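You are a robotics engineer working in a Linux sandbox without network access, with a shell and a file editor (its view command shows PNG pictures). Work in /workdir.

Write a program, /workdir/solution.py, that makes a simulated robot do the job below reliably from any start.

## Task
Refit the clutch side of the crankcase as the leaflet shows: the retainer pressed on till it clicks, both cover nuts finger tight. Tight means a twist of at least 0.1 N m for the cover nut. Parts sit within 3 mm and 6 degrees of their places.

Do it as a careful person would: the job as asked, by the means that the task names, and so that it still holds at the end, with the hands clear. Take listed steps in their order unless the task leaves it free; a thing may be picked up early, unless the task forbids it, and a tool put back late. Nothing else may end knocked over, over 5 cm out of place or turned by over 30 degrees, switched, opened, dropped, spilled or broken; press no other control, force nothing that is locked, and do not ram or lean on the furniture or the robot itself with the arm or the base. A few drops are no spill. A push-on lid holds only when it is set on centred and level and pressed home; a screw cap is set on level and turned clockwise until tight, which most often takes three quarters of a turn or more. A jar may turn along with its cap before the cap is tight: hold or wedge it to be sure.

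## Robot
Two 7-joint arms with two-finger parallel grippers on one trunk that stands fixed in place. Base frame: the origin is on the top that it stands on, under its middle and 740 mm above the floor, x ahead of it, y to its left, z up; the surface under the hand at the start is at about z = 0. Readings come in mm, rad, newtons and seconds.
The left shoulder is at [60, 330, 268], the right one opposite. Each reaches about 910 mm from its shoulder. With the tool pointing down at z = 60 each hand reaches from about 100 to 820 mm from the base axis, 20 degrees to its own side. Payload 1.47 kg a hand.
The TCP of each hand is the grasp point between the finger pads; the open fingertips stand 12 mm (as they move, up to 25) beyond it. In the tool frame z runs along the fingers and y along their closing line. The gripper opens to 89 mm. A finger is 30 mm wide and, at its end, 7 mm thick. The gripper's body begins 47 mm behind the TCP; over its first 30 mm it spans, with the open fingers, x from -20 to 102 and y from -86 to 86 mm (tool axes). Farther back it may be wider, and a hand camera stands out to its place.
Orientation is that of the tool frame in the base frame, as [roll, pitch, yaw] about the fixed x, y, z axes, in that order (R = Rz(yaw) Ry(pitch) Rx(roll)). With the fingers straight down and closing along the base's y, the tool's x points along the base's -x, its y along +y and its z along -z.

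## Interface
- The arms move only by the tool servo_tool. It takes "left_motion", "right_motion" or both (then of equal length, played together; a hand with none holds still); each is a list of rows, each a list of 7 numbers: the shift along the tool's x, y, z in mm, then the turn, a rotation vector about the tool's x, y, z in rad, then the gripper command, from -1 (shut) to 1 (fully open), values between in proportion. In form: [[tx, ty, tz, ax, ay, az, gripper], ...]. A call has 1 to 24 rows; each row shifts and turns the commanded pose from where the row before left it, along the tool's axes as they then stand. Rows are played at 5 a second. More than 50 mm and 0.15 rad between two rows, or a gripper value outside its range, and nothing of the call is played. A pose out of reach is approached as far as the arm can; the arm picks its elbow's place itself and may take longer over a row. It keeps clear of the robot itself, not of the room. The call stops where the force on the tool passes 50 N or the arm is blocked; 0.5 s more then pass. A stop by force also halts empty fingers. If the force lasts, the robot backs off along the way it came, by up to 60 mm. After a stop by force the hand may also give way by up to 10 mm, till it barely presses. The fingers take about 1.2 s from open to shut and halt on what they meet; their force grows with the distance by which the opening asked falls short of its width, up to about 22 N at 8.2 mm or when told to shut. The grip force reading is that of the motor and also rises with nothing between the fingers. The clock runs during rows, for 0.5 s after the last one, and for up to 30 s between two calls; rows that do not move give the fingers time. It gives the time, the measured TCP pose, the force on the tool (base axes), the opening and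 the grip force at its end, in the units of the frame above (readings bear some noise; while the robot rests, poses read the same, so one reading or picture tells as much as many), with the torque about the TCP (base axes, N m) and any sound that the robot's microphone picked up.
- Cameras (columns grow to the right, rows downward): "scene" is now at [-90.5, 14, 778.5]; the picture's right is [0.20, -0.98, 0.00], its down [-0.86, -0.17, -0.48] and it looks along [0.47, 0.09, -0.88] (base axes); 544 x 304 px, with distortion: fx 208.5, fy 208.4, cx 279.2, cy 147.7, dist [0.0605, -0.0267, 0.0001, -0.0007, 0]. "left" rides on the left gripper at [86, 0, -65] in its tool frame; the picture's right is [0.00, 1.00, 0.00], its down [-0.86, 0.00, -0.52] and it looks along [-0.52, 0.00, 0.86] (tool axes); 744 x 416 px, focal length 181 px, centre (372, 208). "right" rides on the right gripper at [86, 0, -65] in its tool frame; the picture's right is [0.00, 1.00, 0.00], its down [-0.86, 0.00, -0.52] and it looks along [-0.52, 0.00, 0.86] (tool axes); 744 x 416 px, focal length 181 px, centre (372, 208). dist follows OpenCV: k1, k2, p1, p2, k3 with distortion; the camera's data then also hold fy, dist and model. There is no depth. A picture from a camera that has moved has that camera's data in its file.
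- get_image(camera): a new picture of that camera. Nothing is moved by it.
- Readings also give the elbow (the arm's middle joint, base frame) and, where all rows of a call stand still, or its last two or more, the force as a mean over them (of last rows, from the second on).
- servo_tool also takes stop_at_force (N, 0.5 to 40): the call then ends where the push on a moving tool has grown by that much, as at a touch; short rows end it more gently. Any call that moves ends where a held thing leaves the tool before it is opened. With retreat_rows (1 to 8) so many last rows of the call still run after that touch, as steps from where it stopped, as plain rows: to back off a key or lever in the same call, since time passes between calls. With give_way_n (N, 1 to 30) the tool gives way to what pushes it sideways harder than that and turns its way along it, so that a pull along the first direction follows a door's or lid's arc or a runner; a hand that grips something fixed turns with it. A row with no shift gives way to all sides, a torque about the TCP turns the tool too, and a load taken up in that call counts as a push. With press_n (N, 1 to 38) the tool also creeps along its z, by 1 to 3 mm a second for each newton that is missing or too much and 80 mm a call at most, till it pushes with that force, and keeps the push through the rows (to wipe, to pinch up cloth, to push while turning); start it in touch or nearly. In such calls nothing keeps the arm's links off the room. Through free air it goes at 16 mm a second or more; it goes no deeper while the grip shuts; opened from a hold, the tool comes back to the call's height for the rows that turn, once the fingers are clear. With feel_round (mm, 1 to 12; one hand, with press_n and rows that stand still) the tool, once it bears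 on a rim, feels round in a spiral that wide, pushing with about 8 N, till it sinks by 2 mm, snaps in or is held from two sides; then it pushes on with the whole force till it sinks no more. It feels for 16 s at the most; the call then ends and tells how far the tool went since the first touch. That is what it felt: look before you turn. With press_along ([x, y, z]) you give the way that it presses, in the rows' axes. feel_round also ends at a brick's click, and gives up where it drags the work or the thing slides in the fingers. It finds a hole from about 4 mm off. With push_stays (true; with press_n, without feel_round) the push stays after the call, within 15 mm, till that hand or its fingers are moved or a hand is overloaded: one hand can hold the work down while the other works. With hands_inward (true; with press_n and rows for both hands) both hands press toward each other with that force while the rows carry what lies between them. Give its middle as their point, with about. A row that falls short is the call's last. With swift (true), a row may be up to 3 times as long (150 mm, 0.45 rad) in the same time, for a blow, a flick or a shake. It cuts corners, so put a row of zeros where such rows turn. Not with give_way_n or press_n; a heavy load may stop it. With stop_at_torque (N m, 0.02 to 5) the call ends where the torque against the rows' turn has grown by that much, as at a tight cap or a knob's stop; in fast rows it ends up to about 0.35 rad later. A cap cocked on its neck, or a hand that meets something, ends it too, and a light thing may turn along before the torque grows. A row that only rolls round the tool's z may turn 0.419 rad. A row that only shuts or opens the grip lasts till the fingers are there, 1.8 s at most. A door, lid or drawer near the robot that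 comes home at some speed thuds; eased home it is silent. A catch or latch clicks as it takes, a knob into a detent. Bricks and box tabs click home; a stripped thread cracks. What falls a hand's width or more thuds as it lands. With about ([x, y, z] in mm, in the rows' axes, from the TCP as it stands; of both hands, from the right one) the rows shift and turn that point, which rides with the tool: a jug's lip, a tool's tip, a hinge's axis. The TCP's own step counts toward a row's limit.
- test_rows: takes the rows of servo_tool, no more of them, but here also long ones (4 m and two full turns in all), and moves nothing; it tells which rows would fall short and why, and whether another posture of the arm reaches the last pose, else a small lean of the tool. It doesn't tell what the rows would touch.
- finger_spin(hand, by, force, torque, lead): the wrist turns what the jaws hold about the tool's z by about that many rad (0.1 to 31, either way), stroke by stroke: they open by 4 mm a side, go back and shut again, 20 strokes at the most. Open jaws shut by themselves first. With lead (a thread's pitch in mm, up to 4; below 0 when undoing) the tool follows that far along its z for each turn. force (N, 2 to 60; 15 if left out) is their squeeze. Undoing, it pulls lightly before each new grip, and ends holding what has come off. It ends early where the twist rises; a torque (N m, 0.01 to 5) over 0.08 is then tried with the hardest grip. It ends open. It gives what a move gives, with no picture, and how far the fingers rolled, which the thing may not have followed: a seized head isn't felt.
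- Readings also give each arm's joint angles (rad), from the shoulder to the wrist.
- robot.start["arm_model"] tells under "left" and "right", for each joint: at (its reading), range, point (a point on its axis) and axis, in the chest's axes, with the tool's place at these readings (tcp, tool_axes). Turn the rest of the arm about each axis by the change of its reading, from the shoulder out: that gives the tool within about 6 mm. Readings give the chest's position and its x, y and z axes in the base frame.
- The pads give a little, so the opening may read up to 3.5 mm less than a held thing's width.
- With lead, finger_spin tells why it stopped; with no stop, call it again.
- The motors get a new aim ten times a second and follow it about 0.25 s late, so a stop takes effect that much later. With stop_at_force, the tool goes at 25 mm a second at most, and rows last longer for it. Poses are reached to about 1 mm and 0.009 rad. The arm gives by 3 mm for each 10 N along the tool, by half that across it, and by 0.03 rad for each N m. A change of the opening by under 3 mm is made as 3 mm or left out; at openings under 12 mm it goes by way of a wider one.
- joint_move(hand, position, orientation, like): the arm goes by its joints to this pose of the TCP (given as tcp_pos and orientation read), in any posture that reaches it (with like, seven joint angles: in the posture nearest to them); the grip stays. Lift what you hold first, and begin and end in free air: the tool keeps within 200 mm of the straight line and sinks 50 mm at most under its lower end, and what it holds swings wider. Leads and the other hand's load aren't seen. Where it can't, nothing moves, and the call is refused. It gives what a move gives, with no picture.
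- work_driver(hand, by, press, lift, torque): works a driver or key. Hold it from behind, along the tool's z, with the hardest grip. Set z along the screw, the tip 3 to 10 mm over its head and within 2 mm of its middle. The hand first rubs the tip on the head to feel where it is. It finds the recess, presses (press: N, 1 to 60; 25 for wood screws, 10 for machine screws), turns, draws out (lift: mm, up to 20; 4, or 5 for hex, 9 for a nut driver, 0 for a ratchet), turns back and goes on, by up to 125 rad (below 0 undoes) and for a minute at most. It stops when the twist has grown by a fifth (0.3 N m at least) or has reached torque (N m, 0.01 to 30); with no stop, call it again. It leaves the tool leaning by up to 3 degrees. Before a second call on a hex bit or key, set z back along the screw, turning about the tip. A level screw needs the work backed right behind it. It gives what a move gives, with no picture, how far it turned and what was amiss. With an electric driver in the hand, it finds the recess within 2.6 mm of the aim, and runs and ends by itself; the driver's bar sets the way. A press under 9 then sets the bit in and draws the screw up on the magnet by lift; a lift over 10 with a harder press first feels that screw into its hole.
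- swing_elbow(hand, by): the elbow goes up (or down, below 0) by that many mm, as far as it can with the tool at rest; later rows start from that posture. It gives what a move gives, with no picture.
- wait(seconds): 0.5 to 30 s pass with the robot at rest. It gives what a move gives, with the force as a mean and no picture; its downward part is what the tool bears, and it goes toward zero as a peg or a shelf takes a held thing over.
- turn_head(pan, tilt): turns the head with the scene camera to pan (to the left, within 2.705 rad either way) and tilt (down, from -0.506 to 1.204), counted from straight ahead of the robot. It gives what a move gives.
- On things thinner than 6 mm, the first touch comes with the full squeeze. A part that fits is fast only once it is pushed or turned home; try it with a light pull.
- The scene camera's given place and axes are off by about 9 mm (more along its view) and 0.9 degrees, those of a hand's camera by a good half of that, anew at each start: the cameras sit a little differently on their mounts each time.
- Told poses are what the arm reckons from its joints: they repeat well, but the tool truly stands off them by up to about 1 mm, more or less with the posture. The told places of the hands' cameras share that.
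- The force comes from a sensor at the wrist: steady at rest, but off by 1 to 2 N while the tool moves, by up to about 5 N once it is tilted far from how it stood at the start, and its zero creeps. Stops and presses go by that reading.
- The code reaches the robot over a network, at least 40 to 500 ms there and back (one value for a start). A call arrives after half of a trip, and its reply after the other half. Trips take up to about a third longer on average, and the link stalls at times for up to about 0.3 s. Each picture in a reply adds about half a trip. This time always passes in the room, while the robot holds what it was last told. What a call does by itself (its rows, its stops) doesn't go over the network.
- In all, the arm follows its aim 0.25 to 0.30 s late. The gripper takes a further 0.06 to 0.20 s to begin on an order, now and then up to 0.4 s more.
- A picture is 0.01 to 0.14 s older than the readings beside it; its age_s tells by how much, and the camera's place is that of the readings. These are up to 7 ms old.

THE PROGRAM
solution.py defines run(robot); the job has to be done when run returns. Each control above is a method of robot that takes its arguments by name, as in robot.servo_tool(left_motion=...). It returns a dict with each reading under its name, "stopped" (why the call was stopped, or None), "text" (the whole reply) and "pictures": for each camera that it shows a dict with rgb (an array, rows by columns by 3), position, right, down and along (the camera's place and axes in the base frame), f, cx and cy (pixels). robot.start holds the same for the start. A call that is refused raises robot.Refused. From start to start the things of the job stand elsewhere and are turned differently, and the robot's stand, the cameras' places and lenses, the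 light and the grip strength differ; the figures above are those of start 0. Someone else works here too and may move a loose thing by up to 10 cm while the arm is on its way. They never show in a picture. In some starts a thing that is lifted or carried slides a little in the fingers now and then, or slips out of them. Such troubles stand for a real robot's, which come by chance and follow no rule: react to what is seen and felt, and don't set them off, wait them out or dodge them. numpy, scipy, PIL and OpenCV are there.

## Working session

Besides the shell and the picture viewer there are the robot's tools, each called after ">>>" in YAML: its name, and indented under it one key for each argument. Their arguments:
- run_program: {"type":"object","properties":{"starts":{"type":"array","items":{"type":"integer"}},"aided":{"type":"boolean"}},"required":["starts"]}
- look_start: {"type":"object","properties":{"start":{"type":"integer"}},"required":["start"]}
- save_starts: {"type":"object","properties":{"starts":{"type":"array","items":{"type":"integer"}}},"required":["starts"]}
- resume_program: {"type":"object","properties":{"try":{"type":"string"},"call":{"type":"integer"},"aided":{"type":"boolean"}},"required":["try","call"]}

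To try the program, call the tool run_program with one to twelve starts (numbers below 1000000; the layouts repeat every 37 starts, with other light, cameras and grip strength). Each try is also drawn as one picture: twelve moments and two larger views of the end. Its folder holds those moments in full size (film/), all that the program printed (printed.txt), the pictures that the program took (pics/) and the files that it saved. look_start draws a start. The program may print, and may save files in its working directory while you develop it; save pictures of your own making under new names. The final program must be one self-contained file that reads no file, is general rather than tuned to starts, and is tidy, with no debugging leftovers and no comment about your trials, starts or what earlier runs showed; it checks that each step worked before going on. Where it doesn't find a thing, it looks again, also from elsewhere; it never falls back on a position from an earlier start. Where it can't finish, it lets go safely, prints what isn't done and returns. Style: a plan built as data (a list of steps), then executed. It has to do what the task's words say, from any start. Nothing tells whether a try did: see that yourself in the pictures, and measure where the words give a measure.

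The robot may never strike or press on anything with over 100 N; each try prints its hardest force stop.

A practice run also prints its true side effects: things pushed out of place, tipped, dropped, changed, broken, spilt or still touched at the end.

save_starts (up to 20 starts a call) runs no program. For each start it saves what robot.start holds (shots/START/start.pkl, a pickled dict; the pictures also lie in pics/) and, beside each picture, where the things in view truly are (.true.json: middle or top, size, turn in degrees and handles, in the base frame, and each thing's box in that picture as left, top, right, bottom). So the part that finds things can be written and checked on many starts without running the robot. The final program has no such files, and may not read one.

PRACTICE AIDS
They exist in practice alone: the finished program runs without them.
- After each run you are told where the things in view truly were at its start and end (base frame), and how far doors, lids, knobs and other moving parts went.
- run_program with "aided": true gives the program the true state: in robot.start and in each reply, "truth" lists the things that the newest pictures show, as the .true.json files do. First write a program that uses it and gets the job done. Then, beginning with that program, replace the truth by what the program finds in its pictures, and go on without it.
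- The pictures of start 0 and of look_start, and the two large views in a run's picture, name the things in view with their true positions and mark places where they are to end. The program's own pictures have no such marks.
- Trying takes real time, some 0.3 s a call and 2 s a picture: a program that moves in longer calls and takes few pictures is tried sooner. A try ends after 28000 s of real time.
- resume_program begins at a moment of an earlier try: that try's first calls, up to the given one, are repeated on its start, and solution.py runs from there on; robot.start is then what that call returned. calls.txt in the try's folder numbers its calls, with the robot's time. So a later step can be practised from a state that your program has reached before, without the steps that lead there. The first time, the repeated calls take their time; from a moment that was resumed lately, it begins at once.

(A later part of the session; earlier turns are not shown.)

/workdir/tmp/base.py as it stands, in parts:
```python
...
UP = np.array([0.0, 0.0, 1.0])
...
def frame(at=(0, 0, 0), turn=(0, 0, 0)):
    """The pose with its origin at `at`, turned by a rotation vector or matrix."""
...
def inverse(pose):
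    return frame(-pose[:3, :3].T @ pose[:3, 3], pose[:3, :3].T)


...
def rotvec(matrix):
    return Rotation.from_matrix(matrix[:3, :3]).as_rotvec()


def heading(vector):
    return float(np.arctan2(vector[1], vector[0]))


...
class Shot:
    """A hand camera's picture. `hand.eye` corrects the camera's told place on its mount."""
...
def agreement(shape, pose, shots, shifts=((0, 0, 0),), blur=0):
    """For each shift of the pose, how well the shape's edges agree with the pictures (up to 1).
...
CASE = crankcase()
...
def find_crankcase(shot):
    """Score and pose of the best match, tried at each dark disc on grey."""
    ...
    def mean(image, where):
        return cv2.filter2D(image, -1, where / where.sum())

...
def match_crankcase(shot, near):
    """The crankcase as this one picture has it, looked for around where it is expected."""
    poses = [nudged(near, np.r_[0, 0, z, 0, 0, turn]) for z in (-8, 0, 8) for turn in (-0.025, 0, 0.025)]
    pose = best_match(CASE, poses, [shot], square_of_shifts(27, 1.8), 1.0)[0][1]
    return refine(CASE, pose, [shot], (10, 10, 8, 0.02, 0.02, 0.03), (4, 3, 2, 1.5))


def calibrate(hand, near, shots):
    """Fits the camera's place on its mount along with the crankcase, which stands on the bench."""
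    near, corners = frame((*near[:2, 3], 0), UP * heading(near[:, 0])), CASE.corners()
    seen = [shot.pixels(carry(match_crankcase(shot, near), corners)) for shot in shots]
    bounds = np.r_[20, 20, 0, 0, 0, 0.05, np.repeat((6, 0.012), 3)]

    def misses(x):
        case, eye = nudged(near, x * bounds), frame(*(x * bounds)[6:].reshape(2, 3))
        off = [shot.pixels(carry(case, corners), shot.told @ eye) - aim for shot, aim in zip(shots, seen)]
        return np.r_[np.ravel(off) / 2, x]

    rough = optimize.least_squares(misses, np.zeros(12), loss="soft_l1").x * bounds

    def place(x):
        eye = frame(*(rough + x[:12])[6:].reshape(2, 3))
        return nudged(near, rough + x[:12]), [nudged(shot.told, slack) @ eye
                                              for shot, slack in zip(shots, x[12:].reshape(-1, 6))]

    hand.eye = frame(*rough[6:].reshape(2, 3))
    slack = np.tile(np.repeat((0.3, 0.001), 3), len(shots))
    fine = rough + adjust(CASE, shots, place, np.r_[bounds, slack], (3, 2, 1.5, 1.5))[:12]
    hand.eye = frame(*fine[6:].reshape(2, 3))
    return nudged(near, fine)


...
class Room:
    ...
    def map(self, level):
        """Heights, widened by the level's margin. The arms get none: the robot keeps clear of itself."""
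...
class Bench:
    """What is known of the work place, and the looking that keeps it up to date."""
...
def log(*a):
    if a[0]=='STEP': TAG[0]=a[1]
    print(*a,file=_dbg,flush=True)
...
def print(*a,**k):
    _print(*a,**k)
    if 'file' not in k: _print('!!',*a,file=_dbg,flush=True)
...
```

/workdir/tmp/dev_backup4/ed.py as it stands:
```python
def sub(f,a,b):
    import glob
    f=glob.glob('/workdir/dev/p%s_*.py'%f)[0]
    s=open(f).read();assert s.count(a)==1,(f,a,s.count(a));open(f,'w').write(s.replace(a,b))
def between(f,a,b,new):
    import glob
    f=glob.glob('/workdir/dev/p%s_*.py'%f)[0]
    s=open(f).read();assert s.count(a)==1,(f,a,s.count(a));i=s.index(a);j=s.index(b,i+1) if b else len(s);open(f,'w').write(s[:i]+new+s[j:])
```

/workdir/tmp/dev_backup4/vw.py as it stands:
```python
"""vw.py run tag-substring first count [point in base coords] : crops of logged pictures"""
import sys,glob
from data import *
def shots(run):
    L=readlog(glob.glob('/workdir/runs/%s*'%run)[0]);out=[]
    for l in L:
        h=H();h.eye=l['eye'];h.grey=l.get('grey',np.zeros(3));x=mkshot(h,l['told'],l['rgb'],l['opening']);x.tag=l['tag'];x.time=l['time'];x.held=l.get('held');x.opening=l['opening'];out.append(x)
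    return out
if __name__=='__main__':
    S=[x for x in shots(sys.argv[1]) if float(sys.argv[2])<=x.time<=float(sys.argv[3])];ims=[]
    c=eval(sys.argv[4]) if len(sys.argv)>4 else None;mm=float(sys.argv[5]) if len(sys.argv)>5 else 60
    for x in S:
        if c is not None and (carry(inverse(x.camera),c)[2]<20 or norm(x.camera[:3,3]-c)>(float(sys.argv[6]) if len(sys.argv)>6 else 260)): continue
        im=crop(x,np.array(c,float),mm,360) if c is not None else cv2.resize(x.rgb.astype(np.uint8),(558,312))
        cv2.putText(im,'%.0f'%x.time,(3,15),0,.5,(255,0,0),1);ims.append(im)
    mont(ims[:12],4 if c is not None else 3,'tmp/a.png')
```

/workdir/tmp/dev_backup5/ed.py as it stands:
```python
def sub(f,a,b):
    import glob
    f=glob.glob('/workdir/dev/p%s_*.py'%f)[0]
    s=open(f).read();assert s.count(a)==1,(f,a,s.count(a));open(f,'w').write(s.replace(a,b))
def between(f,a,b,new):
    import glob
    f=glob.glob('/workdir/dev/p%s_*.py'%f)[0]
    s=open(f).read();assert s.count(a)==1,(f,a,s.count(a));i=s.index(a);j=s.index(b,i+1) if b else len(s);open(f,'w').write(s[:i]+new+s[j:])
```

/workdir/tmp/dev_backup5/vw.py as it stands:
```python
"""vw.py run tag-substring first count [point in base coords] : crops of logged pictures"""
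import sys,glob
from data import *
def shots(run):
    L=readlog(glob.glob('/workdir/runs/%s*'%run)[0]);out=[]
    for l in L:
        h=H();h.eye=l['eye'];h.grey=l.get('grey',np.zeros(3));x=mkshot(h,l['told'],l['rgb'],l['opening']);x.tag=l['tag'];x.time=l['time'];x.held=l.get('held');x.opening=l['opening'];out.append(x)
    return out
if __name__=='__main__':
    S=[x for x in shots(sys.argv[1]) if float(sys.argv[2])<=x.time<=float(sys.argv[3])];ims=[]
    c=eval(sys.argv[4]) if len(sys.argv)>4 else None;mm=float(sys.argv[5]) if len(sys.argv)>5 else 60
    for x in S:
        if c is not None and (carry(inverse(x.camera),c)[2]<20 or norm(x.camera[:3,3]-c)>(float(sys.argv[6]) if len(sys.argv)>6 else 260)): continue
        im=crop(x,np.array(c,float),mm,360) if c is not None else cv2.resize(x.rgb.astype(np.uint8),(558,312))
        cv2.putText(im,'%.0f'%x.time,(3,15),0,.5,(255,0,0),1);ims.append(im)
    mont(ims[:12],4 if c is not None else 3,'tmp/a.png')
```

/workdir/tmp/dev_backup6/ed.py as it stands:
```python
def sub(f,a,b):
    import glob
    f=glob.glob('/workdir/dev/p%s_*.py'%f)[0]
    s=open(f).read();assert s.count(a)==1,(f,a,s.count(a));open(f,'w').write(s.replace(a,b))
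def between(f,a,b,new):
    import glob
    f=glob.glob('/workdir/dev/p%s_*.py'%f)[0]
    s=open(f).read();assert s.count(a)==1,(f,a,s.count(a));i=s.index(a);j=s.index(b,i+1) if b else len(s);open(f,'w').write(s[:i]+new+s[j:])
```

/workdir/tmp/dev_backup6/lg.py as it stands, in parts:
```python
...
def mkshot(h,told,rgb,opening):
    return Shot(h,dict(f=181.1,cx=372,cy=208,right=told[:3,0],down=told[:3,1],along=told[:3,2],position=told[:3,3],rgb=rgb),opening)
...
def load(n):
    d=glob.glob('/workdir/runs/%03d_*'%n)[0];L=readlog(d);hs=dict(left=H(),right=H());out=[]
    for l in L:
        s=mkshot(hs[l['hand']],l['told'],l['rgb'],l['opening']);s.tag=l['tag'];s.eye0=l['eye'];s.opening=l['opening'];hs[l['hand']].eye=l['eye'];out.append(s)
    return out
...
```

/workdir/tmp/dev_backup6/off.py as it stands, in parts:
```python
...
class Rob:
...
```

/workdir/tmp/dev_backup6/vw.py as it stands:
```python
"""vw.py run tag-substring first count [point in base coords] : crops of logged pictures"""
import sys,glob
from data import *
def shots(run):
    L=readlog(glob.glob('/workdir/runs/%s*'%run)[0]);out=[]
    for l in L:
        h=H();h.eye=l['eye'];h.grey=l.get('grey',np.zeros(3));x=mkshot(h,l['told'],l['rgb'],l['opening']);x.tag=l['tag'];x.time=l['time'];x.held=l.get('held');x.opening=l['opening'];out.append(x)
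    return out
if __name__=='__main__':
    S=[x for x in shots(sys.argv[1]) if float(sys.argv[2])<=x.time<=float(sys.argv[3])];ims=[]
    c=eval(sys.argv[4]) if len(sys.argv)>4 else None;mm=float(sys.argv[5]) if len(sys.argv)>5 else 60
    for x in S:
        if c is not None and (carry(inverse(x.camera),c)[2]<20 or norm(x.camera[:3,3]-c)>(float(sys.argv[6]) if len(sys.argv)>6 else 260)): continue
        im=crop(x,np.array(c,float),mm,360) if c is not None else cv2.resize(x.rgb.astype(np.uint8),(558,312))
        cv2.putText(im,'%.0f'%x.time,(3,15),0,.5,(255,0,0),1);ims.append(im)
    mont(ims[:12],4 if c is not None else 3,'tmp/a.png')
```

View /workdir/tmp/a.png

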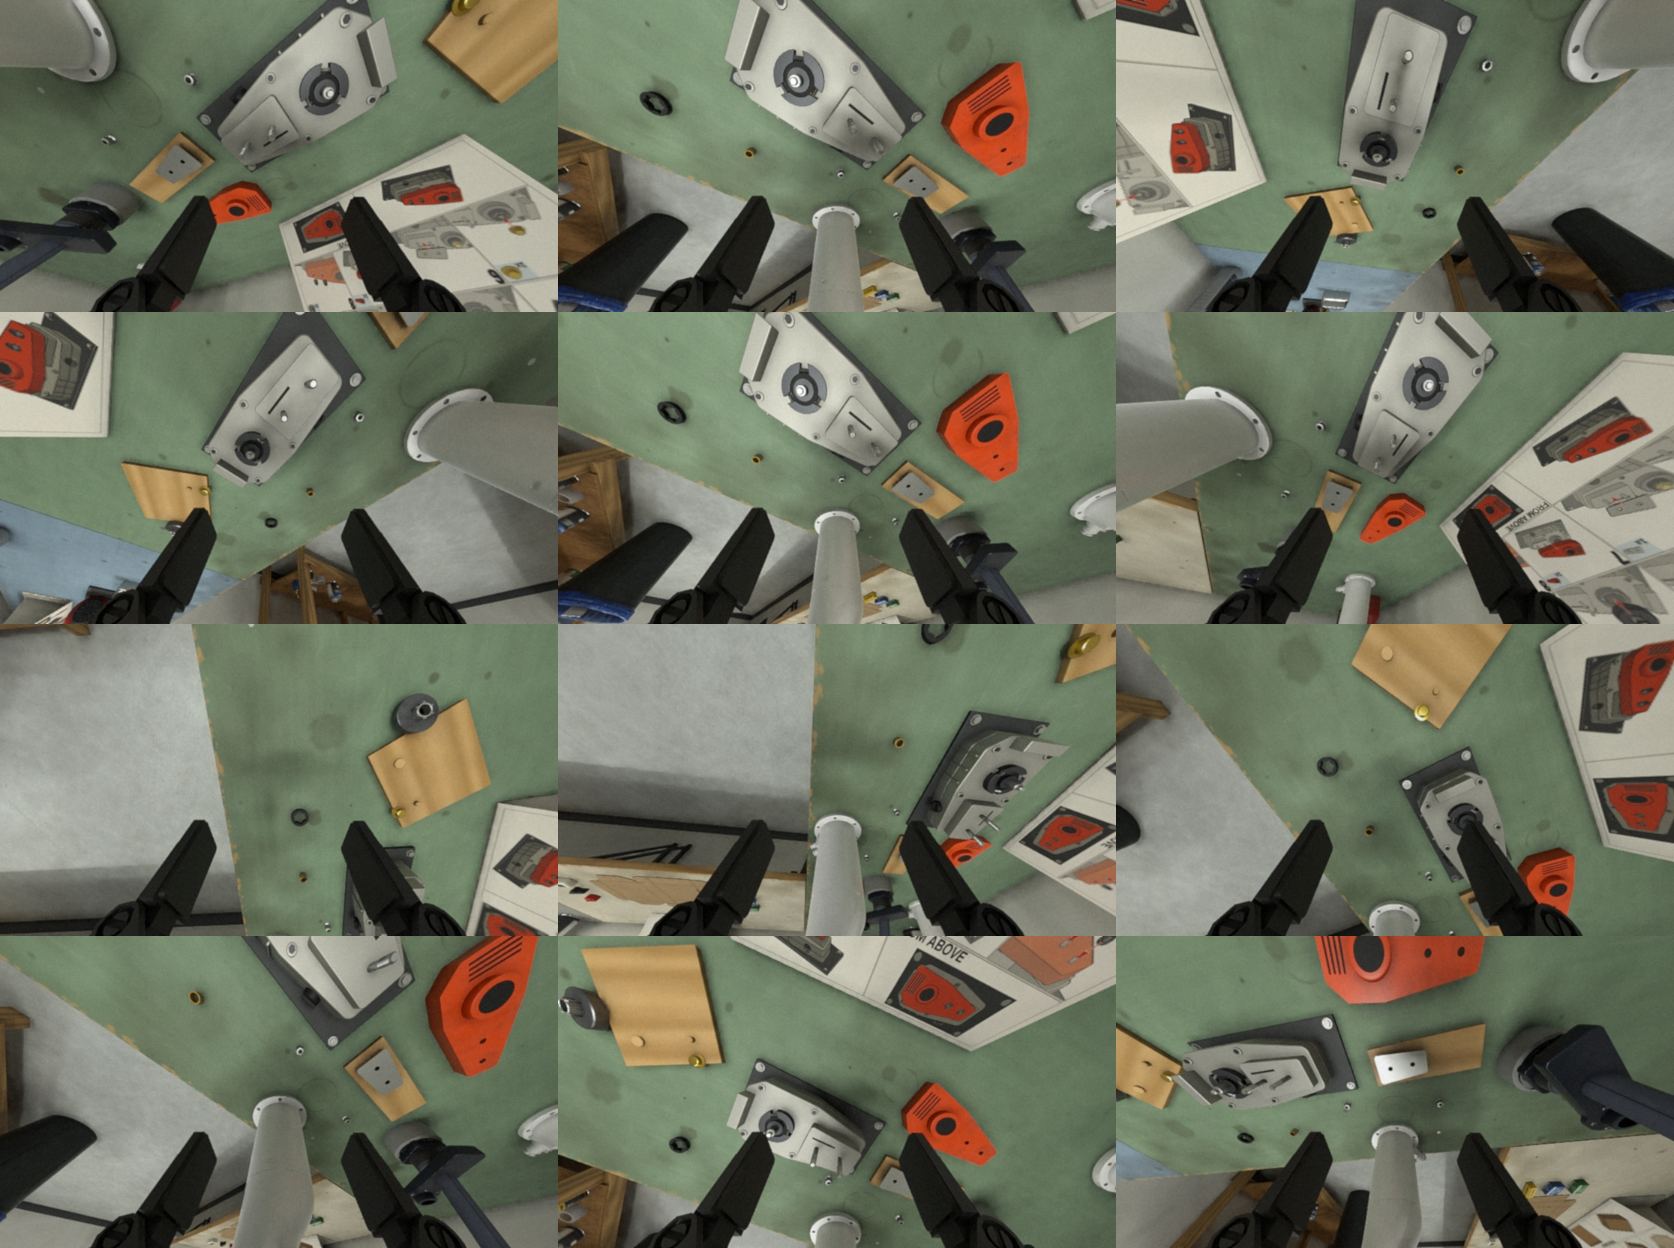

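>>> save_starts:
  starts: [147]

```text
shots/147: start.pkl, pics/000_scene.true.json, pics/000_right.true.json, pics/000_left.true.json
```

```bash
cd /workdir/dev; export OMP_NUM_THREADS=1; cat data.py; cat off.py | head -60; ls ../runs/051_start147/ ../runs/051_start147/pics | head -20
```

```text
import sys;sys.path.insert(0,'/workdir/dev')
from lg import *
DIRS={}
for d in sorted(glob.glob('/workdir/runs/01[3-7]_*')):
    import os
    if os.path.exists(d+'/meta.pkl') and not d.endswith('014_start26') and not d.endswith('014_start10'): DIRS[int(d.split('start')[1])]=d
MOVED={24:'bearing',25:'cover',29:'drum',30:'cover',35:'retainer',4:'drum'}
def layout(s):
    d=DIRS[s];m=pickle.load(open(d+'/meta.pkl','rb'));h=H();m['shots']=[]
    L=readlog(d);h.eye=L[-1]['eye'];h.name=L[-1]['hand'];h.shoulder=np.array([60,330. if h.name=='left' else -330,268]);m['hand']=h
    for l in L:
        x=mkshot(h,l['told'],l['rgb'],l['opening']);x.tag=l['tag'];x.opening=l['opening'];m['shots'].append(x)
    m['survey']=[x for x in m['shots'] if x.tag in('cal','survey')]
    m['parts']=[]
    for t in m['truth']:
        n=t['name'].split()[-1]
        if n in('board','leaflet'): continue
        c=np.array(t['centre']);ss=sorted([x for x in m['shots'] if x.tag==t['name']],key=lambda x:norm(x.camera[:3,3]-c))
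        if n=='nut':
            other=[np.array(u['centre']) for u in m['truth'] if u['name']==t['name'] and u is not t]
            al=[x for x in m['shots'] if x.tag==t['name']]
            order=[u for u in m['truth'] if u['name']==t['name']]
            if len(al)==2*len(order): k=[u is t for u in order].index(True);ss=al[2*k:2*k+2]
            else: ss=[x for x in ss if norm(x.camera[:3,3]-c)<200][:2]
        m['parts'].append((n,t,ss))
    return m
def crop(x,c,mm=40,size=200):
    uv=x.pixels(np.array([c],float))[0];z=carry(inverse(x.camera),c)[2];k=size/(2*mm*x.focal/z)
    return cv2.warpAffine(x.rgb.clip(0,255).astype(np.uint8),np.array([[k,0,size/2-k*uv[0]],[0,k,size/2-k*uv[1]]]),(size,size),flags=cv2.INTER_CUBIC)
"""offline bench for planning tests"""
import builtins,sys;sys.path.insert(0,'/workdir/dev')
builtins.log=lambda *a:print(*a) if VERB[0] else None
VERB=[True]
from data import *
from p10_job import *
import time
F={**pickle.load(open('../tmp/fitsa.pkl','rb')),**pickle.load(open('../tmp/fitsb.pkl','rb'))}
BY=dict(bearing=BEARING,drum=DRUM,sprocket=SPROCKET,retainer=RETAINER,plate=PLATE,cover=COVER,nut=NUT)
class Rob:
    Refused=KeyError
    def __init__(s,n): s.start=pickle.load(open('/workdir/shots/%d/start.pkl'%n,'rb'))
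    def test_rows(s,**k): return dict(text='every row is in reach')
def bench(n):
    m=layout(n);r=Rob(n);b=Bench(r);h=b.hand=b.worker=[x for x in b.hands if x.name==m['hand'].name][0];b.helper=[x for x in b.hands if x is not h][0]
    b.case,h.eye=F[n,'cal'];m['hand'].eye=h.eye
    b.helper.wall=h.wall=find_wall(b.case,[Shot(x,r.start['pictures'][x.name],89) for x in b.hands]);b.room.put('wall',WALL,h.wall)
    sh=m['survey'];h.grey=m['hand'].grey=grey_tint(b.case,sh[:3]);b.green=bench_tint(b.case,sh[:3])
    b.fix('case',crankcase_bulk(),b.case,CASE);b.room.put('leaflet',leaflet_bulk(),m['leaf'])
    h.screens['leaflet']=PAGE_EDGES,m['leaf']@ON_STAND;h.screens['pole']=POLE,np.eye(4)
    for e in b.hands:
        foot=frame(e.shoulder*(1,1,0));b.room.put(e.name,ARM_FOOT,foot);h.screens[e.name]=ARM_FOOT,foot
    for x in m['shots']: x.screens=list(h.screens.values())
    b.view=TopView(b.case,b.ground,b.green,sh)
    for k,o in enumerate(b.view.boards()): b.fix(('board',k),Shape(1).block(o,0,10),np.eye(4))
    steps=list(PLAN)
    for k,(nm,t,ss) in enumerate(m['parts']):
        st=[s for s in steps if s.part is BY[nm]]
        if not st: continue
        steps.remove(st[0])
        if (n,k) in F: b.lay(st[0],F[n,k])
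    h.pose=pointing_down(carry(b.case,(0,0,170)),heading(b.case[:3,3]-h.shoulder))
    return b,Fitter(r,b),m
../runs/051_start147/:
calls.txt
debug.txt
film
film.png
log.stream
pics
printed.txt
solution.py

../runs/051_start147/pics:
000_left.json
000_left.png
000_right.json
000_right.png
000_scene.json
000_scene.png
007_left.json
007_left.png
010_left.json
```

```bash
cd /workdir/dev; export OMP_NUM_THREADS=1; cat > ../tmp/c147.py <<'E'
import sys; sys.path.insert(0,'/workdir/dev')
from off import *
from vw import shots
r=Rob(147);b=Bench(r)
first=[Shot(h,r.start['pictures'][h.name],89) for h in b.hands]
res=[find_crankcase(x) for x in first]
for sc,c in res: print(round(sc,2),c[:3,3].round(1),round(np.degrees(heading(c[:,0])),1))
near=max(res,key=lambda m:m[0])[1]
S=shots('051_start147');h=S[0].hand
for x in S: x.hand=h
for sh in (S[:3],S[3:6]):
    h.eye=np.eye(4)
    for x in sh:
        p=match_crankcase(x,frame((*near[:2,3],0),UP*heading(near[:,0]))); print('   ',round(agreement(CASE,p,[x])[0],2),p[:3,3].round(1),np.degrees(rotvec(p@inverse(near))).round(1))
    c=calibrate(h,near,sh);print([round(agreement(CASE,c,[x])[0],2) for x in sh],c[:3,3].round(1),round(np.degrees(heading(c[:,0])),1),h.eye[:3,3].round(1),np.degrees(rotvec(h.eye)).round(1))
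E
python ../tmp/c147.py
```

```text
0.68 [387.1 320.7  16.3] -135.2
0.67 [395.5 325.5  -0.9] -135.3
    0.27 [390.7 323.8  11.4] [ 1.6 -0.  -0. ]
    0.26 [398.9 312.9   9.4] [-1.9 -0.2 -0.2]
    0.3 [389.  307.8   7.6] [-2.6  1.7 -1. ]
[np.float64(0.33), np.float64(0.36), np.float64(0.33)] [393.9 317.    0. ] -136.2 [ 1.8 -4.9 15.5] [-0.8 -0.9  0.6]
    0.66 [393.5 312.1  15.5] [-0.4  0.3 -0. ]
    0.37 [399.2 314.   13. ] [-0.3 -1.7  0.2]
    0.68 [397.7 326.6  16.5] [-0.1 -0.2  0.1]
[np.float64(0.66), np.float64(0.7), np.float64(0.65)] [358.5 340.6   0. ] -91.1 [-30.1   7.9  24.1] [ -0.3  22.5 -37.9]
```

```bash
cd /workdir/dev; export OMP_NUM_THREADS=1; cat lg.py | head -30; cat > ../tmp/eyes.py <<'E'
import sys,glob,pickle; sys.path.insert(0,'/workdir/dev')
from data import *
from p10_job import *
out={}
for d in sorted(glob.glob('/workdir/runs/0[2-5]*_start*')):
    n=int(d.split('start')[1])
    if n in out: continue
    try:
        f=open(d+'/log.stream','rb');L=[pickle.load(f) for _ in range(8)]
    except Exception as e: continue
    if L[0]['time']>40: continue
    e=L[-1]['eye'];out[n]=(d,np.r_[e[:3,3],np.degrees(rotvec(e))])
A=np.array([v[1] for k,v in out.items() if k!=147]);print(len(A));np.set_printoptions(precision=2,suppress=True)
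print(A.mean(0),A.std(0),A.min(0),A.max(0),sep='\n');print(np.sort(A[:,2]))
pickle.dump(out,open('/workdir/tmp/eyes.pkl','wb'))
E
python ../tmp/eyes.py
```

```text
import pickle,sys,glob
sys.path.insert(0,'/workdir/dev')
from p3_vision import *
from mont import mont
np.set_printoptions(precision=2,suppress=True,linewidth=200)
class H:
    def __init__(s): s.eye=np.eye(4);s.grey=np.zeros(3)
def mkshot(h,told,rgb,opening):
    return Shot(h,dict(f=181.1,cx=372,cy=208,right=told[:3,0],down=told[:3,1],along=told[:3,2],position=told[:3,3],rgb=rgb),opening)
def readlog(d):
    import os
    if os.path.exists(d+'/log.pkl'): return pickle.load(open(d+'/log.pkl','rb'))
    f=open(d+'/log.stream','rb');L=[]
    while True:
        try: L.append(pickle.load(f))
        except Exception: return L
def load(n):
    d=glob.glob('/workdir/runs/%03d_*'%n)[0];L=readlog(d);hs=dict(left=H(),right=H());out=[]
    for l in L:
        s=mkshot(hs[l['hand']],l['told'],l['rgb'],l['opening']);s.tag=l['tag'];s.eye0=l['eye'];s.opening=l['opening'];hs[l['hand']].eye=l['eye'];out.append(s)
    return out
def ov(s,items,size=500,pad=8,box=None):
    uvs=[s.pixels(carry(P,s.edges(sh,P)[0])) for sh,P in items]
    uv=uvs[0] if box is None else np.array(box,float).reshape(2,2)
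    if len(uv)==0: uv=s.pixels(carry(items[0][1],items[0][0].corners()))
    lo=np.maximum(uv.min(0),0)-pad;hi=np.minimum(uv.max(0),(744,416))+pad;c=(lo+hi)/2;k=size/(hi-lo).max()
    im=cv2.warpAffine(s.rgb.clip(0,255).astype(np.uint8),np.array([[k,0,size/2-k*c[0]],[0,k,size/2-k*c[1]]]),(size,size),flags=cv2.INTER_CUBIC)
    for uv,col in zip(uvs,[(255,0,255),(0,255,255),(255,255,0),(255,0,0),(0,255,0)]*5):
        for p in (uv-c)*k+size/2:
            if abs(p).max()<5000: cv2.circle(im,(int(round(p[0])),int(round(p[1]))),1,col,-1)
64
[-1.    0.98 -0.59  0.08 -0.02  0.05]
[2.97 3.22 5.73 0.31 0.26 0.2 ]
[ -7.62  -6.64 -13.03  -0.72  -0.59  -0.33]
[ 5.18  6.45 16.52  0.75  0.53  0.64]
[-13.03  -9.7   -9.66  -9.5   -8.6   -8.16  -7.28  -7.18  -7.05  -6.63  -6.49  -6.12  -5.31  -5.27  -5.17  -4.6   -4.43  -3.76  -3.74  -3.57  -3.51  -3.    -2.79  -2.78  -2.76  -2.74  -2.25  -1.72
  -1.5   -1.04  -0.87  -0.84  -0.7   -0.58  -0.53  -0.48  -0.4   -0.26  -0.1    0.01   0.23   0.28   0.32   2.     2.12   2.4    2.51   2.82   3.08   3.96   4.09   4.11   4.7    4.73   5.27   6.47
   6.6    7.34   7.56   8.52   8.88   9.72  12.23  16.52]
```

```bash
cd /workdir/dev; export OMP_NUM_THREADS=1; python - <<'E'
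from ed import *
sub(3,"for z in (-8, 0, 8) for turn in (-0.025, 0, 0.025)]","for z in range(-24, 25, 8) for turn in (-0.025, 0, 0.025)]")
sub(3,"return np.r_[np.ravel(off) / 2, x]","return np.r_[np.arcsinh(np.ravel(off) / 2), x]")
sub(3,"np.zeros(12), loss=\"soft_l1\").x","np.zeros(12)).x")
E
cat ../runs/051_start147/pics/000_left.json; cat > ../tmp/c147.py <<'E'
import sys,json; sys.path.insert(0,'/workdir/dev')
from off import *
E=pickle.load(open('/workdir/tmp/eyes.pkl','rb'))
def pic(d,name,h):
    j=json.load(open(d+'/pics/000_%s.json'%name));j['rgb']=cv2.imread(d+'/pics/000_%s.png'%name)[...,::-1]
    return Shot(h,j,89)
for n in map(int,sys.argv[1:]) if sys.argv[1:] else E:
    d,old=E[n];f=open(d+'/log.stream','rb');L=[pickle.load(f) for _ in range(3)];h=H()
    sh=[mkshot(h,l['told'],l['rgb'],l['opening']) for l in L]
    sc,near=max((find_crankcase(pic(d,k,H())) for k in('left','right')),key=lambda m:m[0]);t=time.time()
    c=calibrate(h,near,sh);new=np.r_[h.eye[:3,3],np.degrees(rotvec(h.eye))]
    print(n,round(sc,2),[float(round(agreement(CASE,c,[x])[0],2)) for x in sh],c[:3,3].round(1),round(np.degrees(heading(c[:,0])),2),new.round(1),'diff %.2f'%abs(new-old).max(),'%.1fs'%(time.time()-t),flush=True)
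E
python ../tmp/c147.py 147
```

```text
{"position": [349.2, 486.4, 406.9], "right": [-0.0014, 1.0, -0.0028], "down": [0.856, 0.0026, 0.5171], "along": [0.5171, -0.0017, -0.856], "f": 181.1, "cx": 372.0, "cy": 208.0, "age_s": 0.043}147 0.68 [0.64, 0.64, 0.63] [395.3 319.6   0. ] -135.3 [ 0.4 -2.7 17.7 -0.1 -0.3 -0. ] diff 37.88 3.2s
```

```bash
cd /workdir/dev; export OMP_NUM_THREADS=1; (python ../tmp/c147.py > ../tmp/calreg.txt 2>&1 &); grep -v "test_rows\|shove?\|raise\|comb" ../runs/051_start219/debug.txt | cut -c1-170 | sed -n 1,150p
```

```text
cal [np.float64(0.6778549464955662), np.float64(0.7321763024106395), np.float64(0.7009962746373992)]
seen cover on the studs [400.8 218.3   1.7] tilt 0.4 yaw -158.6
seen side plate on the studs [ 264.6 -104.3   21.2] tilt 1.5 yaw 7.8
seen clutch drum on the bearing [-197.1   51.8    6.6] tilt 13.3 yaw 133.6
seen rim sprocket on the splines [-265.6  135.8   -0.3] tilt 0.0 yaw 100.8
seen retainer pressed on [ 15.3 -71.7   6.6] tilt 23.9 yaw 89.7
seen needle bearing on the shaft [-116.1    5.7   -0.3] tilt 0.0 yaw 92.8
seen first cover nut tight [  79.1 -191.1   -0.6] tilt 0.0 yaw 133.1
seen second cover nut tight [145.3 290.4   3.7] tilt 0.0 yaw 128.6
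STEP needle bearing on the shaft 61
  inspect needle bearing 0.62 0.62 [-115.6    5.7   -1.1] tilt 0.0 yaw 87.1
  inspect needle bearing 0.61 0.53 [-115.9    5.6   -0.8] tilt 0.0 yaw 89.3
  grip? cost 3.17 leans [0. 0.] tool [-115.9    5.6   27.6] tilt 180.0 yaw 164.3 held [ 0.    0.   28.39] open 29.3 later 0.7
  again [-0.44  0.52  0.  ] 0.64
  shut 14.8 [-0.12 -0.24 -0.35] [ 0.3 -0.2  0.4]
  again [ 0.17 -1.01  0.  ] 0.41
  held [-0.53  0.17 28.37]
  hover slid [-0.1  -0.24 -0.  ] [0. 0. 0.] 0.53 case [-0.36  0.11  0.  ] 0.69 open 14.8
  lowered [-0.  -0.4 80. ] tilt 0.3 yaw -15.1 True
  press 8 {'feel_round': 3} [-0.7 -1.5 65.7] tilt 0.5 yaw -15.1 stopped in row 4 (left hand): it sank and bears again, or is held from two sides; the commanded pose is no
  lowered [-0.7 -1.2 65.7] tilt 0.7 yaw -15.1 False
  check [ 0.2 -0.1 66.3] tilt 0.0 yaw 0.1 0.26 proud -0.4 12.4
STEP clutch drum on the bearing 143
  inspect clutch drum 0.64 0.68 [-196.8   51.8    6.8] tilt 13.3 yaw 131.2
  inspect clutch drum 0.61 0.53 [-197.1   51.7    6.7] tilt 13.2 yaw 134.1
  grip? cost 8.70 leans [-0.15  0.  ] tool [-195.2   58.3   26.5] tilt 158.2 yaw 74.0 held [ 1.05 -0.   20.95] open 74.0 later inf
  again [-0.01  0.09  0.17] 0.61
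  shut 60.0 [ 0.34 -0.78  0.74] [ 0.6 -0.2  0.3]
  again [ 0.23  0.32 -0.02] 0.58
  held [ 0.81 -0.35 21.73]
!! clutch drum on the bearing: it slipped out of the fingers
STEP clutch drum on the bearing 176
  inspect clutch drum 0.0 0.0 [-12.2 164.6   9. ] tilt 0.0 yaw 141.5
  inspect clutch drum 0.77 0.77 [-88.8 134.6  -0.5] tilt 0.0 yaw 124.7
  inspect clutch drum 0.75 0.65 [-88.8 134.5  -0.1] tilt 0.3 yaw 124.8
  grip? cost 1.73 leans [-0.  0.] tool [-88.8 134.5  21.9] tilt 180.0 yaw 64.8 held [ 0.    0.   22.02] open 74.0 later 1.1
  again [0.01 0.22 0.  ] 0.67
  shut 60.0 [ 0.29 -0.25  0.5 ] [0.4 0.  0.5]
  again [-0.23 -0.1   0.  ] 0.7
  held [-0.25 -0.01 22.31]
  hover slid [-0.05 -0.05  0.  ] [ 0.    0.   -0.03] 0.65 case [-0.04  0.06  0.  ] 0.65 open 60.0
  lowered [ 0.2  0.8 68.6] tilt 0.2 yaw 119.9 True
  press 8 {'feel_round': 3} [ 0.1  1.  54.2] tilt 0.6 yaw 120.0 stopped in row 4 (left hand): it sank and bears again, or is held from two sides; the commanded pose is no
  lowered [-0.2  1.5 54.2] tilt 1.0 yaw 120.0 True
  check [-0.1  0.9 55. ] tilt 0.0 yaw -0.2 0.66 proud -0.4 32.5
STEP rim sprocket on the splines 249
  inspect rim sprocket 0.52 0.52 [-265.8  135.1   -0.3] tilt 0.0 yaw 101.7
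  inspect rim sprocket 0.6 0.6 [-265.7  135.1   -0.2] tilt 0.0 yaw 101.5
  grip? cost 1.61 leans [0. 0.] tool [-265.7  135.1   25.9] tilt 180.0 yaw 116.5 held [ 0.    0.   26.12] open 49.5 later 0.7
  again [ 0.   -0.06  0.  ] 0.63
  shut 34.8 [0.59 0.55 0.87] [0.5 0.1 0.3]
  again [-0.13  0.34  0.  ] 0.4
  held [-0.55 -0.05 27.06]
  hover slid [-0.19  0.02  0.  ] [-0.    0.    0.53] 0.5 case [0.05 0.12 0.  ] 0.7 open 34.8
  lowered [-0.3  0.6 68.3] tilt 0.1 yaw 59.8 False
  check [-0.  1. 69.] tilt 0.0 yaw -0.2 0.59 proud -0.8 29.1
STEP retainer pressed on 299
  inspect retainer 0.61 0.65 [ 15.4 -71.    5.2] tilt 35.3 yaw 100.0
  inspect retainer 0.62 0.61 [ 15.6 -71.    7. ] tilt 38.3 yaw 93.8
  grip? cost 11.96 leans [-0.6  0. ] tool [ 15.2 -81.1  34.2] tilt 176.0 yaw 88.2 held [ 8.16  0.   27.88] open 39.0 later inf
  grip? cost 12.74 leans [-0.6  0. ] tool [ 15.2 -81.2  35.2] tilt 176.0 yaw 88.2 held [ 8.16  0.   28.88] open 39.0 later inf
  grip? cost 13.78 leans [-0.6   0.15] tool [ 15.2 -82.4  37.5] tilt 175.4 yaw 88.2 held [13.82 -0.   29.5 ] open 30.0 later inf
  grip? cost 17.07 leans [-0.6   0.15] tool [ 12.4 -82.5  38.3] tilt 169.2 yaw 99.1 held [13.82 -0.   30.5 ] open 30.0 later inf
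  grip? cost 10.85 leans [0.45 0.  ] tool [-103.6  -73.6   31. ] tilt 154.2 yaw -146.2 held [-12.44  -0.    28.44] open 30.0 later inf
  grip? cost 8.89 leans [-0.  0.] tool [ 126.4 -119.7   28. ] tilt 180.0 yaw 168.8 held [ 0.  0. 28.] open 30.0 later inf
  grip? cost 8.89 leans [-0.  0.] tool [  89.4 -104.5   28. ] tilt 180.0 yaw 168.8 held [ 0.  0. 28.] open 30.0 later inf
  grip? cost 10.85 leans [0.45 0.  ] tool [-103.6  -73.6   31. ] tilt 154.2 yaw -146.2 held [-12.44  -0.    28.44] open 30.0 later inf
  grip? cost 9.58 leans [-0.15  0.  ] tool [  98.6 -155.8   28.7] tilt 171.4 yaw 123.8 held [ 0.84 -0.   28.93] open 30.0 later inf
  grip? cost 9.93 leans [-0.  0.] tool [ 57.4 -96.1  28. ] tilt 180.0 yaw -86.2 held [-5.  0. 28.] open 30.0 later inf
  grip? cost 8.93 leans [-0.  0.] tool [  47.4 -105.8   28. ] tilt 180.0 yaw 138.8 held [ 0.  0. 28.] open 30.0 later inf
  grip? cost 8.99 leans [-0.  0.] tool [  72.2 -130.5   28. ] tilt 180.0 yaw 123.8 held [ 0.  0. 28.] open 30.0 later inf
  grip? cost 11.57 leans [-0.  0.] tool [ 39.2 -93.5  28. ] tilt 180.0 yaw 93.8 held [10.  0. 28.] open 30.0 later inf
  grip? cost 9.12 leans [-0.  0.] tool [ 33.2 -91.7  28. ] tilt 180.0 yaw 93.8 held [ 0.  0. 28.] open 30.0 later inf
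  grip? cost 10.78 leans [-0.45  0.  ] tool [ 127.5 -119.3   31. ] tilt 154.2 yaw 18.8 held [12.44 -0.   28.44] open 30.0 later inf
  grip? cost 11.21 leans [-0.45  0.  ] tool [  90.6 -104.4   31. ] tilt 154.2 yaw 3.8 held [12.44  0.   28.44] open 30.0 later inf
  grip? cost 11.32 leans [-0.45  0.  ] tool [ 101.6 -158.3   31. ] tilt 154.2 yaw 18.8 held [12.44 -0.   28.44] open 30.0 later inf
  grip? cost 14.58 leans [0.45 0.  ] tool [ 57. -90.  31.] tilt 154.2 yaw -86.2 held [-12.44   0.    28.44] open 23.0 later inf
  grip? cost 12.95 leans [-0.45  0.  ] tool [  48.5 -106.    31. ] tilt 154.2 yaw -11.2 held [12.44  0.   28.44] open 30.0 later inf
  grip? cost 11.72 leans [-0.45  0.  ] tool [  73.1 -129.8   31. ] tilt 154.2 yaw 33.8 held [12.44 -0.   28.44] open 30.0 later inf
  grip? cost 14.35 leans [0.6 0. ] tool [ 37.3 -95.3  31.4] tilt 145.6 yaw 138.8 held [-13.16  -0.    29.02] open 23.0 later inf
!! retainer pressed on: no grip on it is in reach
STEP retainer pressed on 440
  inspect retainer 0.61 0.65 [ 15.3 -71.2   6.8] tilt 36.9 yaw 88.5
  inspect retainer 0.63 0.61 [ 15.5 -71.2   7.3] tilt 36.6 yaw 90.6
  grip? cost 11.31 leans [-0.6  0. ] tool [ 15.6 -85.5  35.8] tilt 177.8 yaw 90.5 held [13.16 -0.   29.02] open 30.0 later inf
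  grip? cost 12.51 leans [-0.6  0. ] tool [ 15.6 -85.5  36.8] tilt 177.8 yaw 90.5 held [13.16 -0.   30.02] open 30.0 later inf
  grip? cost 14.39 leans [-0.6  0. ] tool [ 17.1 -85.7  36.7] tilt 171.0 yaw 78.1 held [13.16 -0.   30.02] open 30.0 later inf
  grip? cost 13.71 leans [-0.6  0. ] tool [ 15.6 -85.6  37.8] tilt 177.8 yaw 90.5 held [13.16 -0.   31.02] open 30.0 later inf
  grip? cost 15.59 leans [-0.6  0. ] tool [ 17.3 -85.7  37.7] tilt 171.0 yaw 78.1 held [13.16 -0.   31.02] open 30.0 later inf
  grip? cost 17.07 leans [-0.6   0.15] tool [ 12.8 -81.9  38.9] tilt 168.5 yaw 101.5 held [13.82  0.   30.5 ] open 30.0 later inf
  grip? cost 10.84 leans [0.45 0.  ] tool [-103.5  -73.7   31. ] tilt 154.2 yaw -149.4 held [-12.44  -0.    28.44] open 30.0 later inf
  grip? cost 8.89 leans [-0.  0.] tool [ 126.4 -119.8   28. ] tilt 180.0 yaw 165.6 held [ 0.  0. 28.] open 30.0 later inf
  grip? cost 8.89 leans [-0.  0.] tool [  89.5 -104.5   28. ] tilt 180.0 yaw 165.6 held [ 0.  0. 28.] open 30.0 later inf
  grip? cost 10.84 leans [0.45 0.  ] tool [-103.5  -73.7   31. ] tilt 154.2 yaw -149.4 held [-12.44  -0.    28.44] open 30.0 later inf
  grip? cost 9.59 leans [-0.15  0.  ] tool [  98.7 -155.7   28.7] tilt 171.4 yaw 120.6 held [ 0.84 -0.   28.93] open 30.0 later inf
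  grip? cost 10.03 leans [-0.  0.] tool [ 58.4 -96.   28. ] tilt 180.0 yaw -74.4 held [-5. -0. 28.] open 30.0 later inf
  grip? cost 9.47 leans [0.15 0.  ] tool [  50.9 -105.8   28.7] tilt 171.4 yaw -179.4 held [-0.84 -0.   28.93] open 30.0 later inf
  grip? cost 9.00 leans [-0.  0.] tool [  72.2 -130.5   28. ] tilt 180.0 yaw 120.6 held [ 0.  0. 28.] open 30.0 later inf
  grip? cost 10.96 leans [-0.  0.] tool [ 38.6 -88.6  28. ] tilt 180.0 yaw 90.6 held [ 5.  0. 28.] open 30.0 later inf
  grip? cost 9.14 leans [-0.  0.] tool [ 33.2 -91.7  28. ] tilt 180.0 yaw 90.6 held [ 0.  0. 28.] open 30.0 later inf
  grip? cost 10.96 leans [-0.  0.] tool [ -7.5 -88.7  28. ] tilt 180.0 yaw 90.6 held [ 5.  0. 28.] open 30.0 later inf
  grip? cost 10.78 leans [-0.45  0.  ] tool [ 127.4 -119.2   31. ] tilt 154.2 yaw 30.6 held [12.44 -0.   28.44] open 30.0 later inf
  grip? cost 11.27 leans [-0.45  0.  ] tool [  90.6 -104.5   31. ] tilt 154.2 yaw 0.6 held [12.44  0.   28.44] open 30.0 later inf
  grip? cost 11.31 leans [-0.45  0.  ] tool [ 101.6 -158.4   31. ] tilt 154.2 yaw 15.6 held [12.44 -0.   28.44] open 30.0 later inf
  grip? cost 13.56 leans [0.45 0.  ] tool [ 57.1 -90.   31. ] tilt 154.2 yaw -89.4 held [-12.44   0.    28.44] open 30.0 later inf
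  grip? cost 12.88 leans [0.45 0.  ] tool [  47.  -104.7   31. ] tilt 154.2 yaw -74.4 held [-12.44   0.    28.44] open 30.0 later inf
  grip? cost 11.72 leans [-0.45  0.  ] tool [  73.2 -129.9   31. ] tilt 154.2 yaw 30.6 held [12.44 -0.   28.44] open 30.0 later inf
  grip? cost 14.74 leans [0.75 0.  ] tool [ 41.9 -96.6  31. ] tilt 137.0 yaw 150.6 held [-13.82   0.    29.5 ] open 23.0 later inf
!! retainer pressed on: no grip on it is in reach
  unwound [ 0.14 -0.17 -0.01  1.55  0.    1.76 -0.  ]
STEP retainer pressed on 596
  inspect retainer 0.61 0.65 [ 15.  -71.    5.7] tilt 33.1 yaw 85.9
  inspect retainer 0.62 0.6 [ 15.5 -71.2   7.5] tilt 37.9 yaw 94.2
  grip? cost 11.94 leans [-0.6  0. ] tool [ 15.4 -81.1  34.8] tilt 176.5 yaw 89.9 held [ 8.16 -0.   27.88] open 39.0 later inf
  grip? cost 12.72 leans [-0.6  0. ] tool [ 15.4 -81.1  35.8] tilt 176.5 yaw 89.9 held [ 8.16 -0.   28.88] open 39.0 later inf
  grip? cost 13.77 leans [-0.6   0.15] tool [ 15.4 -82.4  38.1] tilt 174.9 yaw 89.9 held [13.82  0.   29.5 ] open 30.0 later inf
  grip? cost 17.07 leans [-0.6   0.15] tool [ 12.7 -82.5  38.9] tilt 169.1 yaw 100.9 held [13.82  0.   30.5 ] open 30.0 later inf
  grip? cost 10.85 leans [0.45 0.  ] tool [-103.6  -73.7   31. ] tilt 154.2 yaw -145.8 held [-12.44  -0.    28.44] open 30.0 later inf
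  grip? cost 8.89 leans [-0.  0.] tool [ 126.4 -119.8   28. ] tilt 180.0 yaw 169.2 held [ 0.  0. 28.] open 30.0 later inf
  grip? cost 8.89 leans [-0.  0.] tool [  89.4 -104.6   28. ] tilt 180.0 yaw 169.2 held [ 0.  0. 28.] open 30.0 later inf
  grip? cost 10.85 leans [0.45 0.  ] tool [-103.6  -73.7   31. ] tilt 154.2 yaw -145.8 held [-12.44  -0.    28.44] open 30.0 later inf
  grip? cost 9.57 leans [-0.15  0.  ] tool [  98.5 -155.9   28.7] tilt 171.4 yaw 124.2 held [ 0.84 -0.   28.93] open 30.0 later inf
  grip? cost 9.93 leans [-0.  0.] tool [ 57.4 -96.3  28. ] tilt 180.0 yaw -85.8 held [-5.  0. 28.] open 30.0 later inf
  grip? cost 8.93 leans [-0.  0.] tool [  47.3 -105.9   28. ] tilt 180.0 yaw 139.2 held [ 0.  0. 28.] open 30.0 later inf
  grip? cost 8.99 leans [-0.  0.] tool [  72.1 -130.6   28. ] tilt 180.0 yaw 124.2 held [ 0.  0. 28.] open 30.0 later inf
  grip? cost 11.57 leans [-0.  0.] tool [ 39.3 -93.6  28. ] tilt 180.0 yaw 94.2 held [10.  0. 28.] open 30.0 later inf
  grip? cost 9.52 leans [-0.  0.] tool [ 33.2 -91.8  29. ] tilt 180.0 yaw 94.2 held [ 0.  0. 29.] open 30.0 later inf
  grip? cost 10.78 leans [-0.45  0.  ] tool [ 127.5 -119.5   31. ] tilt 154.2 yaw 19.2 held [12.44 -0.   28.44] open 30.0 later inf
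  grip? cost 11.20 leans [-0.45  0.  ] tool [  90.6 -104.5   31. ] tilt 154.2 yaw 4.2 held [12.44  0.   28.44] open 30.0 later inf
  grip? cost 11.32 leans [-0.45  0.  ] tool [ 101.6 -158.4   31. ] tilt 154.2 yaw 19.2 held [12.44 -0.   28.44] open 30.0 later inf
  grip? cost 14.59 leans [0.45 0.  ] tool [ 57.  -90.1  31. ] tilt 154.2 yaw -85.8 held [-12.44   0.    28.44] open 23.0 later inf
  grip? cost 12.92 leans [-0.45  0.  ] tool [  48.5 -106.1   31. ] tilt 154.2 yaw -10.8 held [12.44  0.   28.44] open 30.0 later inf
  grip? cost 11.72 leans [-0.45  0.  ] tool [  73.1 -129.9   31. ] tilt 154.2 yaw 34.2 held [12.44 -0.   28.44] open 30.0 later inf
  grip? cost 14.34 leans [0.6 0. ] tool [ 37.4 -95.4  31.4] tilt 145.6 yaw 139.2 held [-13.16  -0.    29.02] open 23.0 later inf
!! retainer pressed on: no grip on it is in reach
  unwound [ 0.1  -0.17  0.02  1.55  0.01  1.76 -0.  ]
STEP retainer pressed on 758
  inspect retainer 0.63 0.67 [ 16.  -71.1   8.3] tilt 39.4 yaw 88.4
  inspect retainer 0.62 0.6 [ 15.5 -71.2   7.4] tilt 38.4 yaw 92.7
  grip? cost 13.78 leans [-0.6   0.15] tool [ 15.1 -82.6  37.9] tilt 175.4 yaw 87.8 held [13.82  0.   29.5 ] open 30.0 later inf
  grip? cost 16.02 leans [-0.6   0.15] tool [ 12.3 -82.7  38.7] tilt 169.2 yaw 98.8 held [13.82  0.   30.5 ] open 30.0 later inf
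  grip? cost 10.85 leans [0.45 0.  ] tool [-103.6  -73.8   31. ] tilt 154.2 yaw -147.3 held [-12.44  -0.    28.44] open 30.0 later inf
  grip? cost 8.89 leans [-0.  0.] tool [ 126.3 -119.9   28. ] tilt 180.0 yaw 167.7 held [ 0.  0. 28.] open 30.0 later inf
  grip? cost 8.89 leans [-0.  0.] tool [  89.4 -104.6   28. ] tilt 180.0 yaw 167.7 held [ 0.  0. 28.] open 30.0 later inf
  grip? cost 10.85 leans [0.45 0.  ] tool [-103.6  -73.8   31. ] tilt 154.2 yaw -147.3 held [-12.44  -0.    28.44] open 30.0 later inf
  grip? cost 9.64 leans [0.15 0.  ] tool [ 102.  -155.7   28.7] tilt 171.4 yaw -117.3 held [-0.84 -0.   28.93] open 30.0 later inf
  grip? cost 9.92 leans [-0.  0.] tool [ 57.2 -96.3  28. ] tilt 180.0 yaw -87.3 held [-5.  0. 28.] open 30.0 later inf
  grip? cost 8.93 leans [-0.  0.] tool [  47.3 -105.9   28. ] tilt 180.0 yaw 137.7 held [ 0.  0. 28.] open 30.0 later inf
  grip? cost 8.99 leans [-0.  0.] tool [  72.1 -130.6   28. ] tilt 180.0 yaw 122.7 held [ 0.  0. 28.] open 30.0 later inf
  grip? cost 11.58 leans [-0.  0.] tool [ 39.  -93.7  28. ] tilt 180.0 yaw 92.7 held [10.  0. 28.] open 30.0 later inf
```

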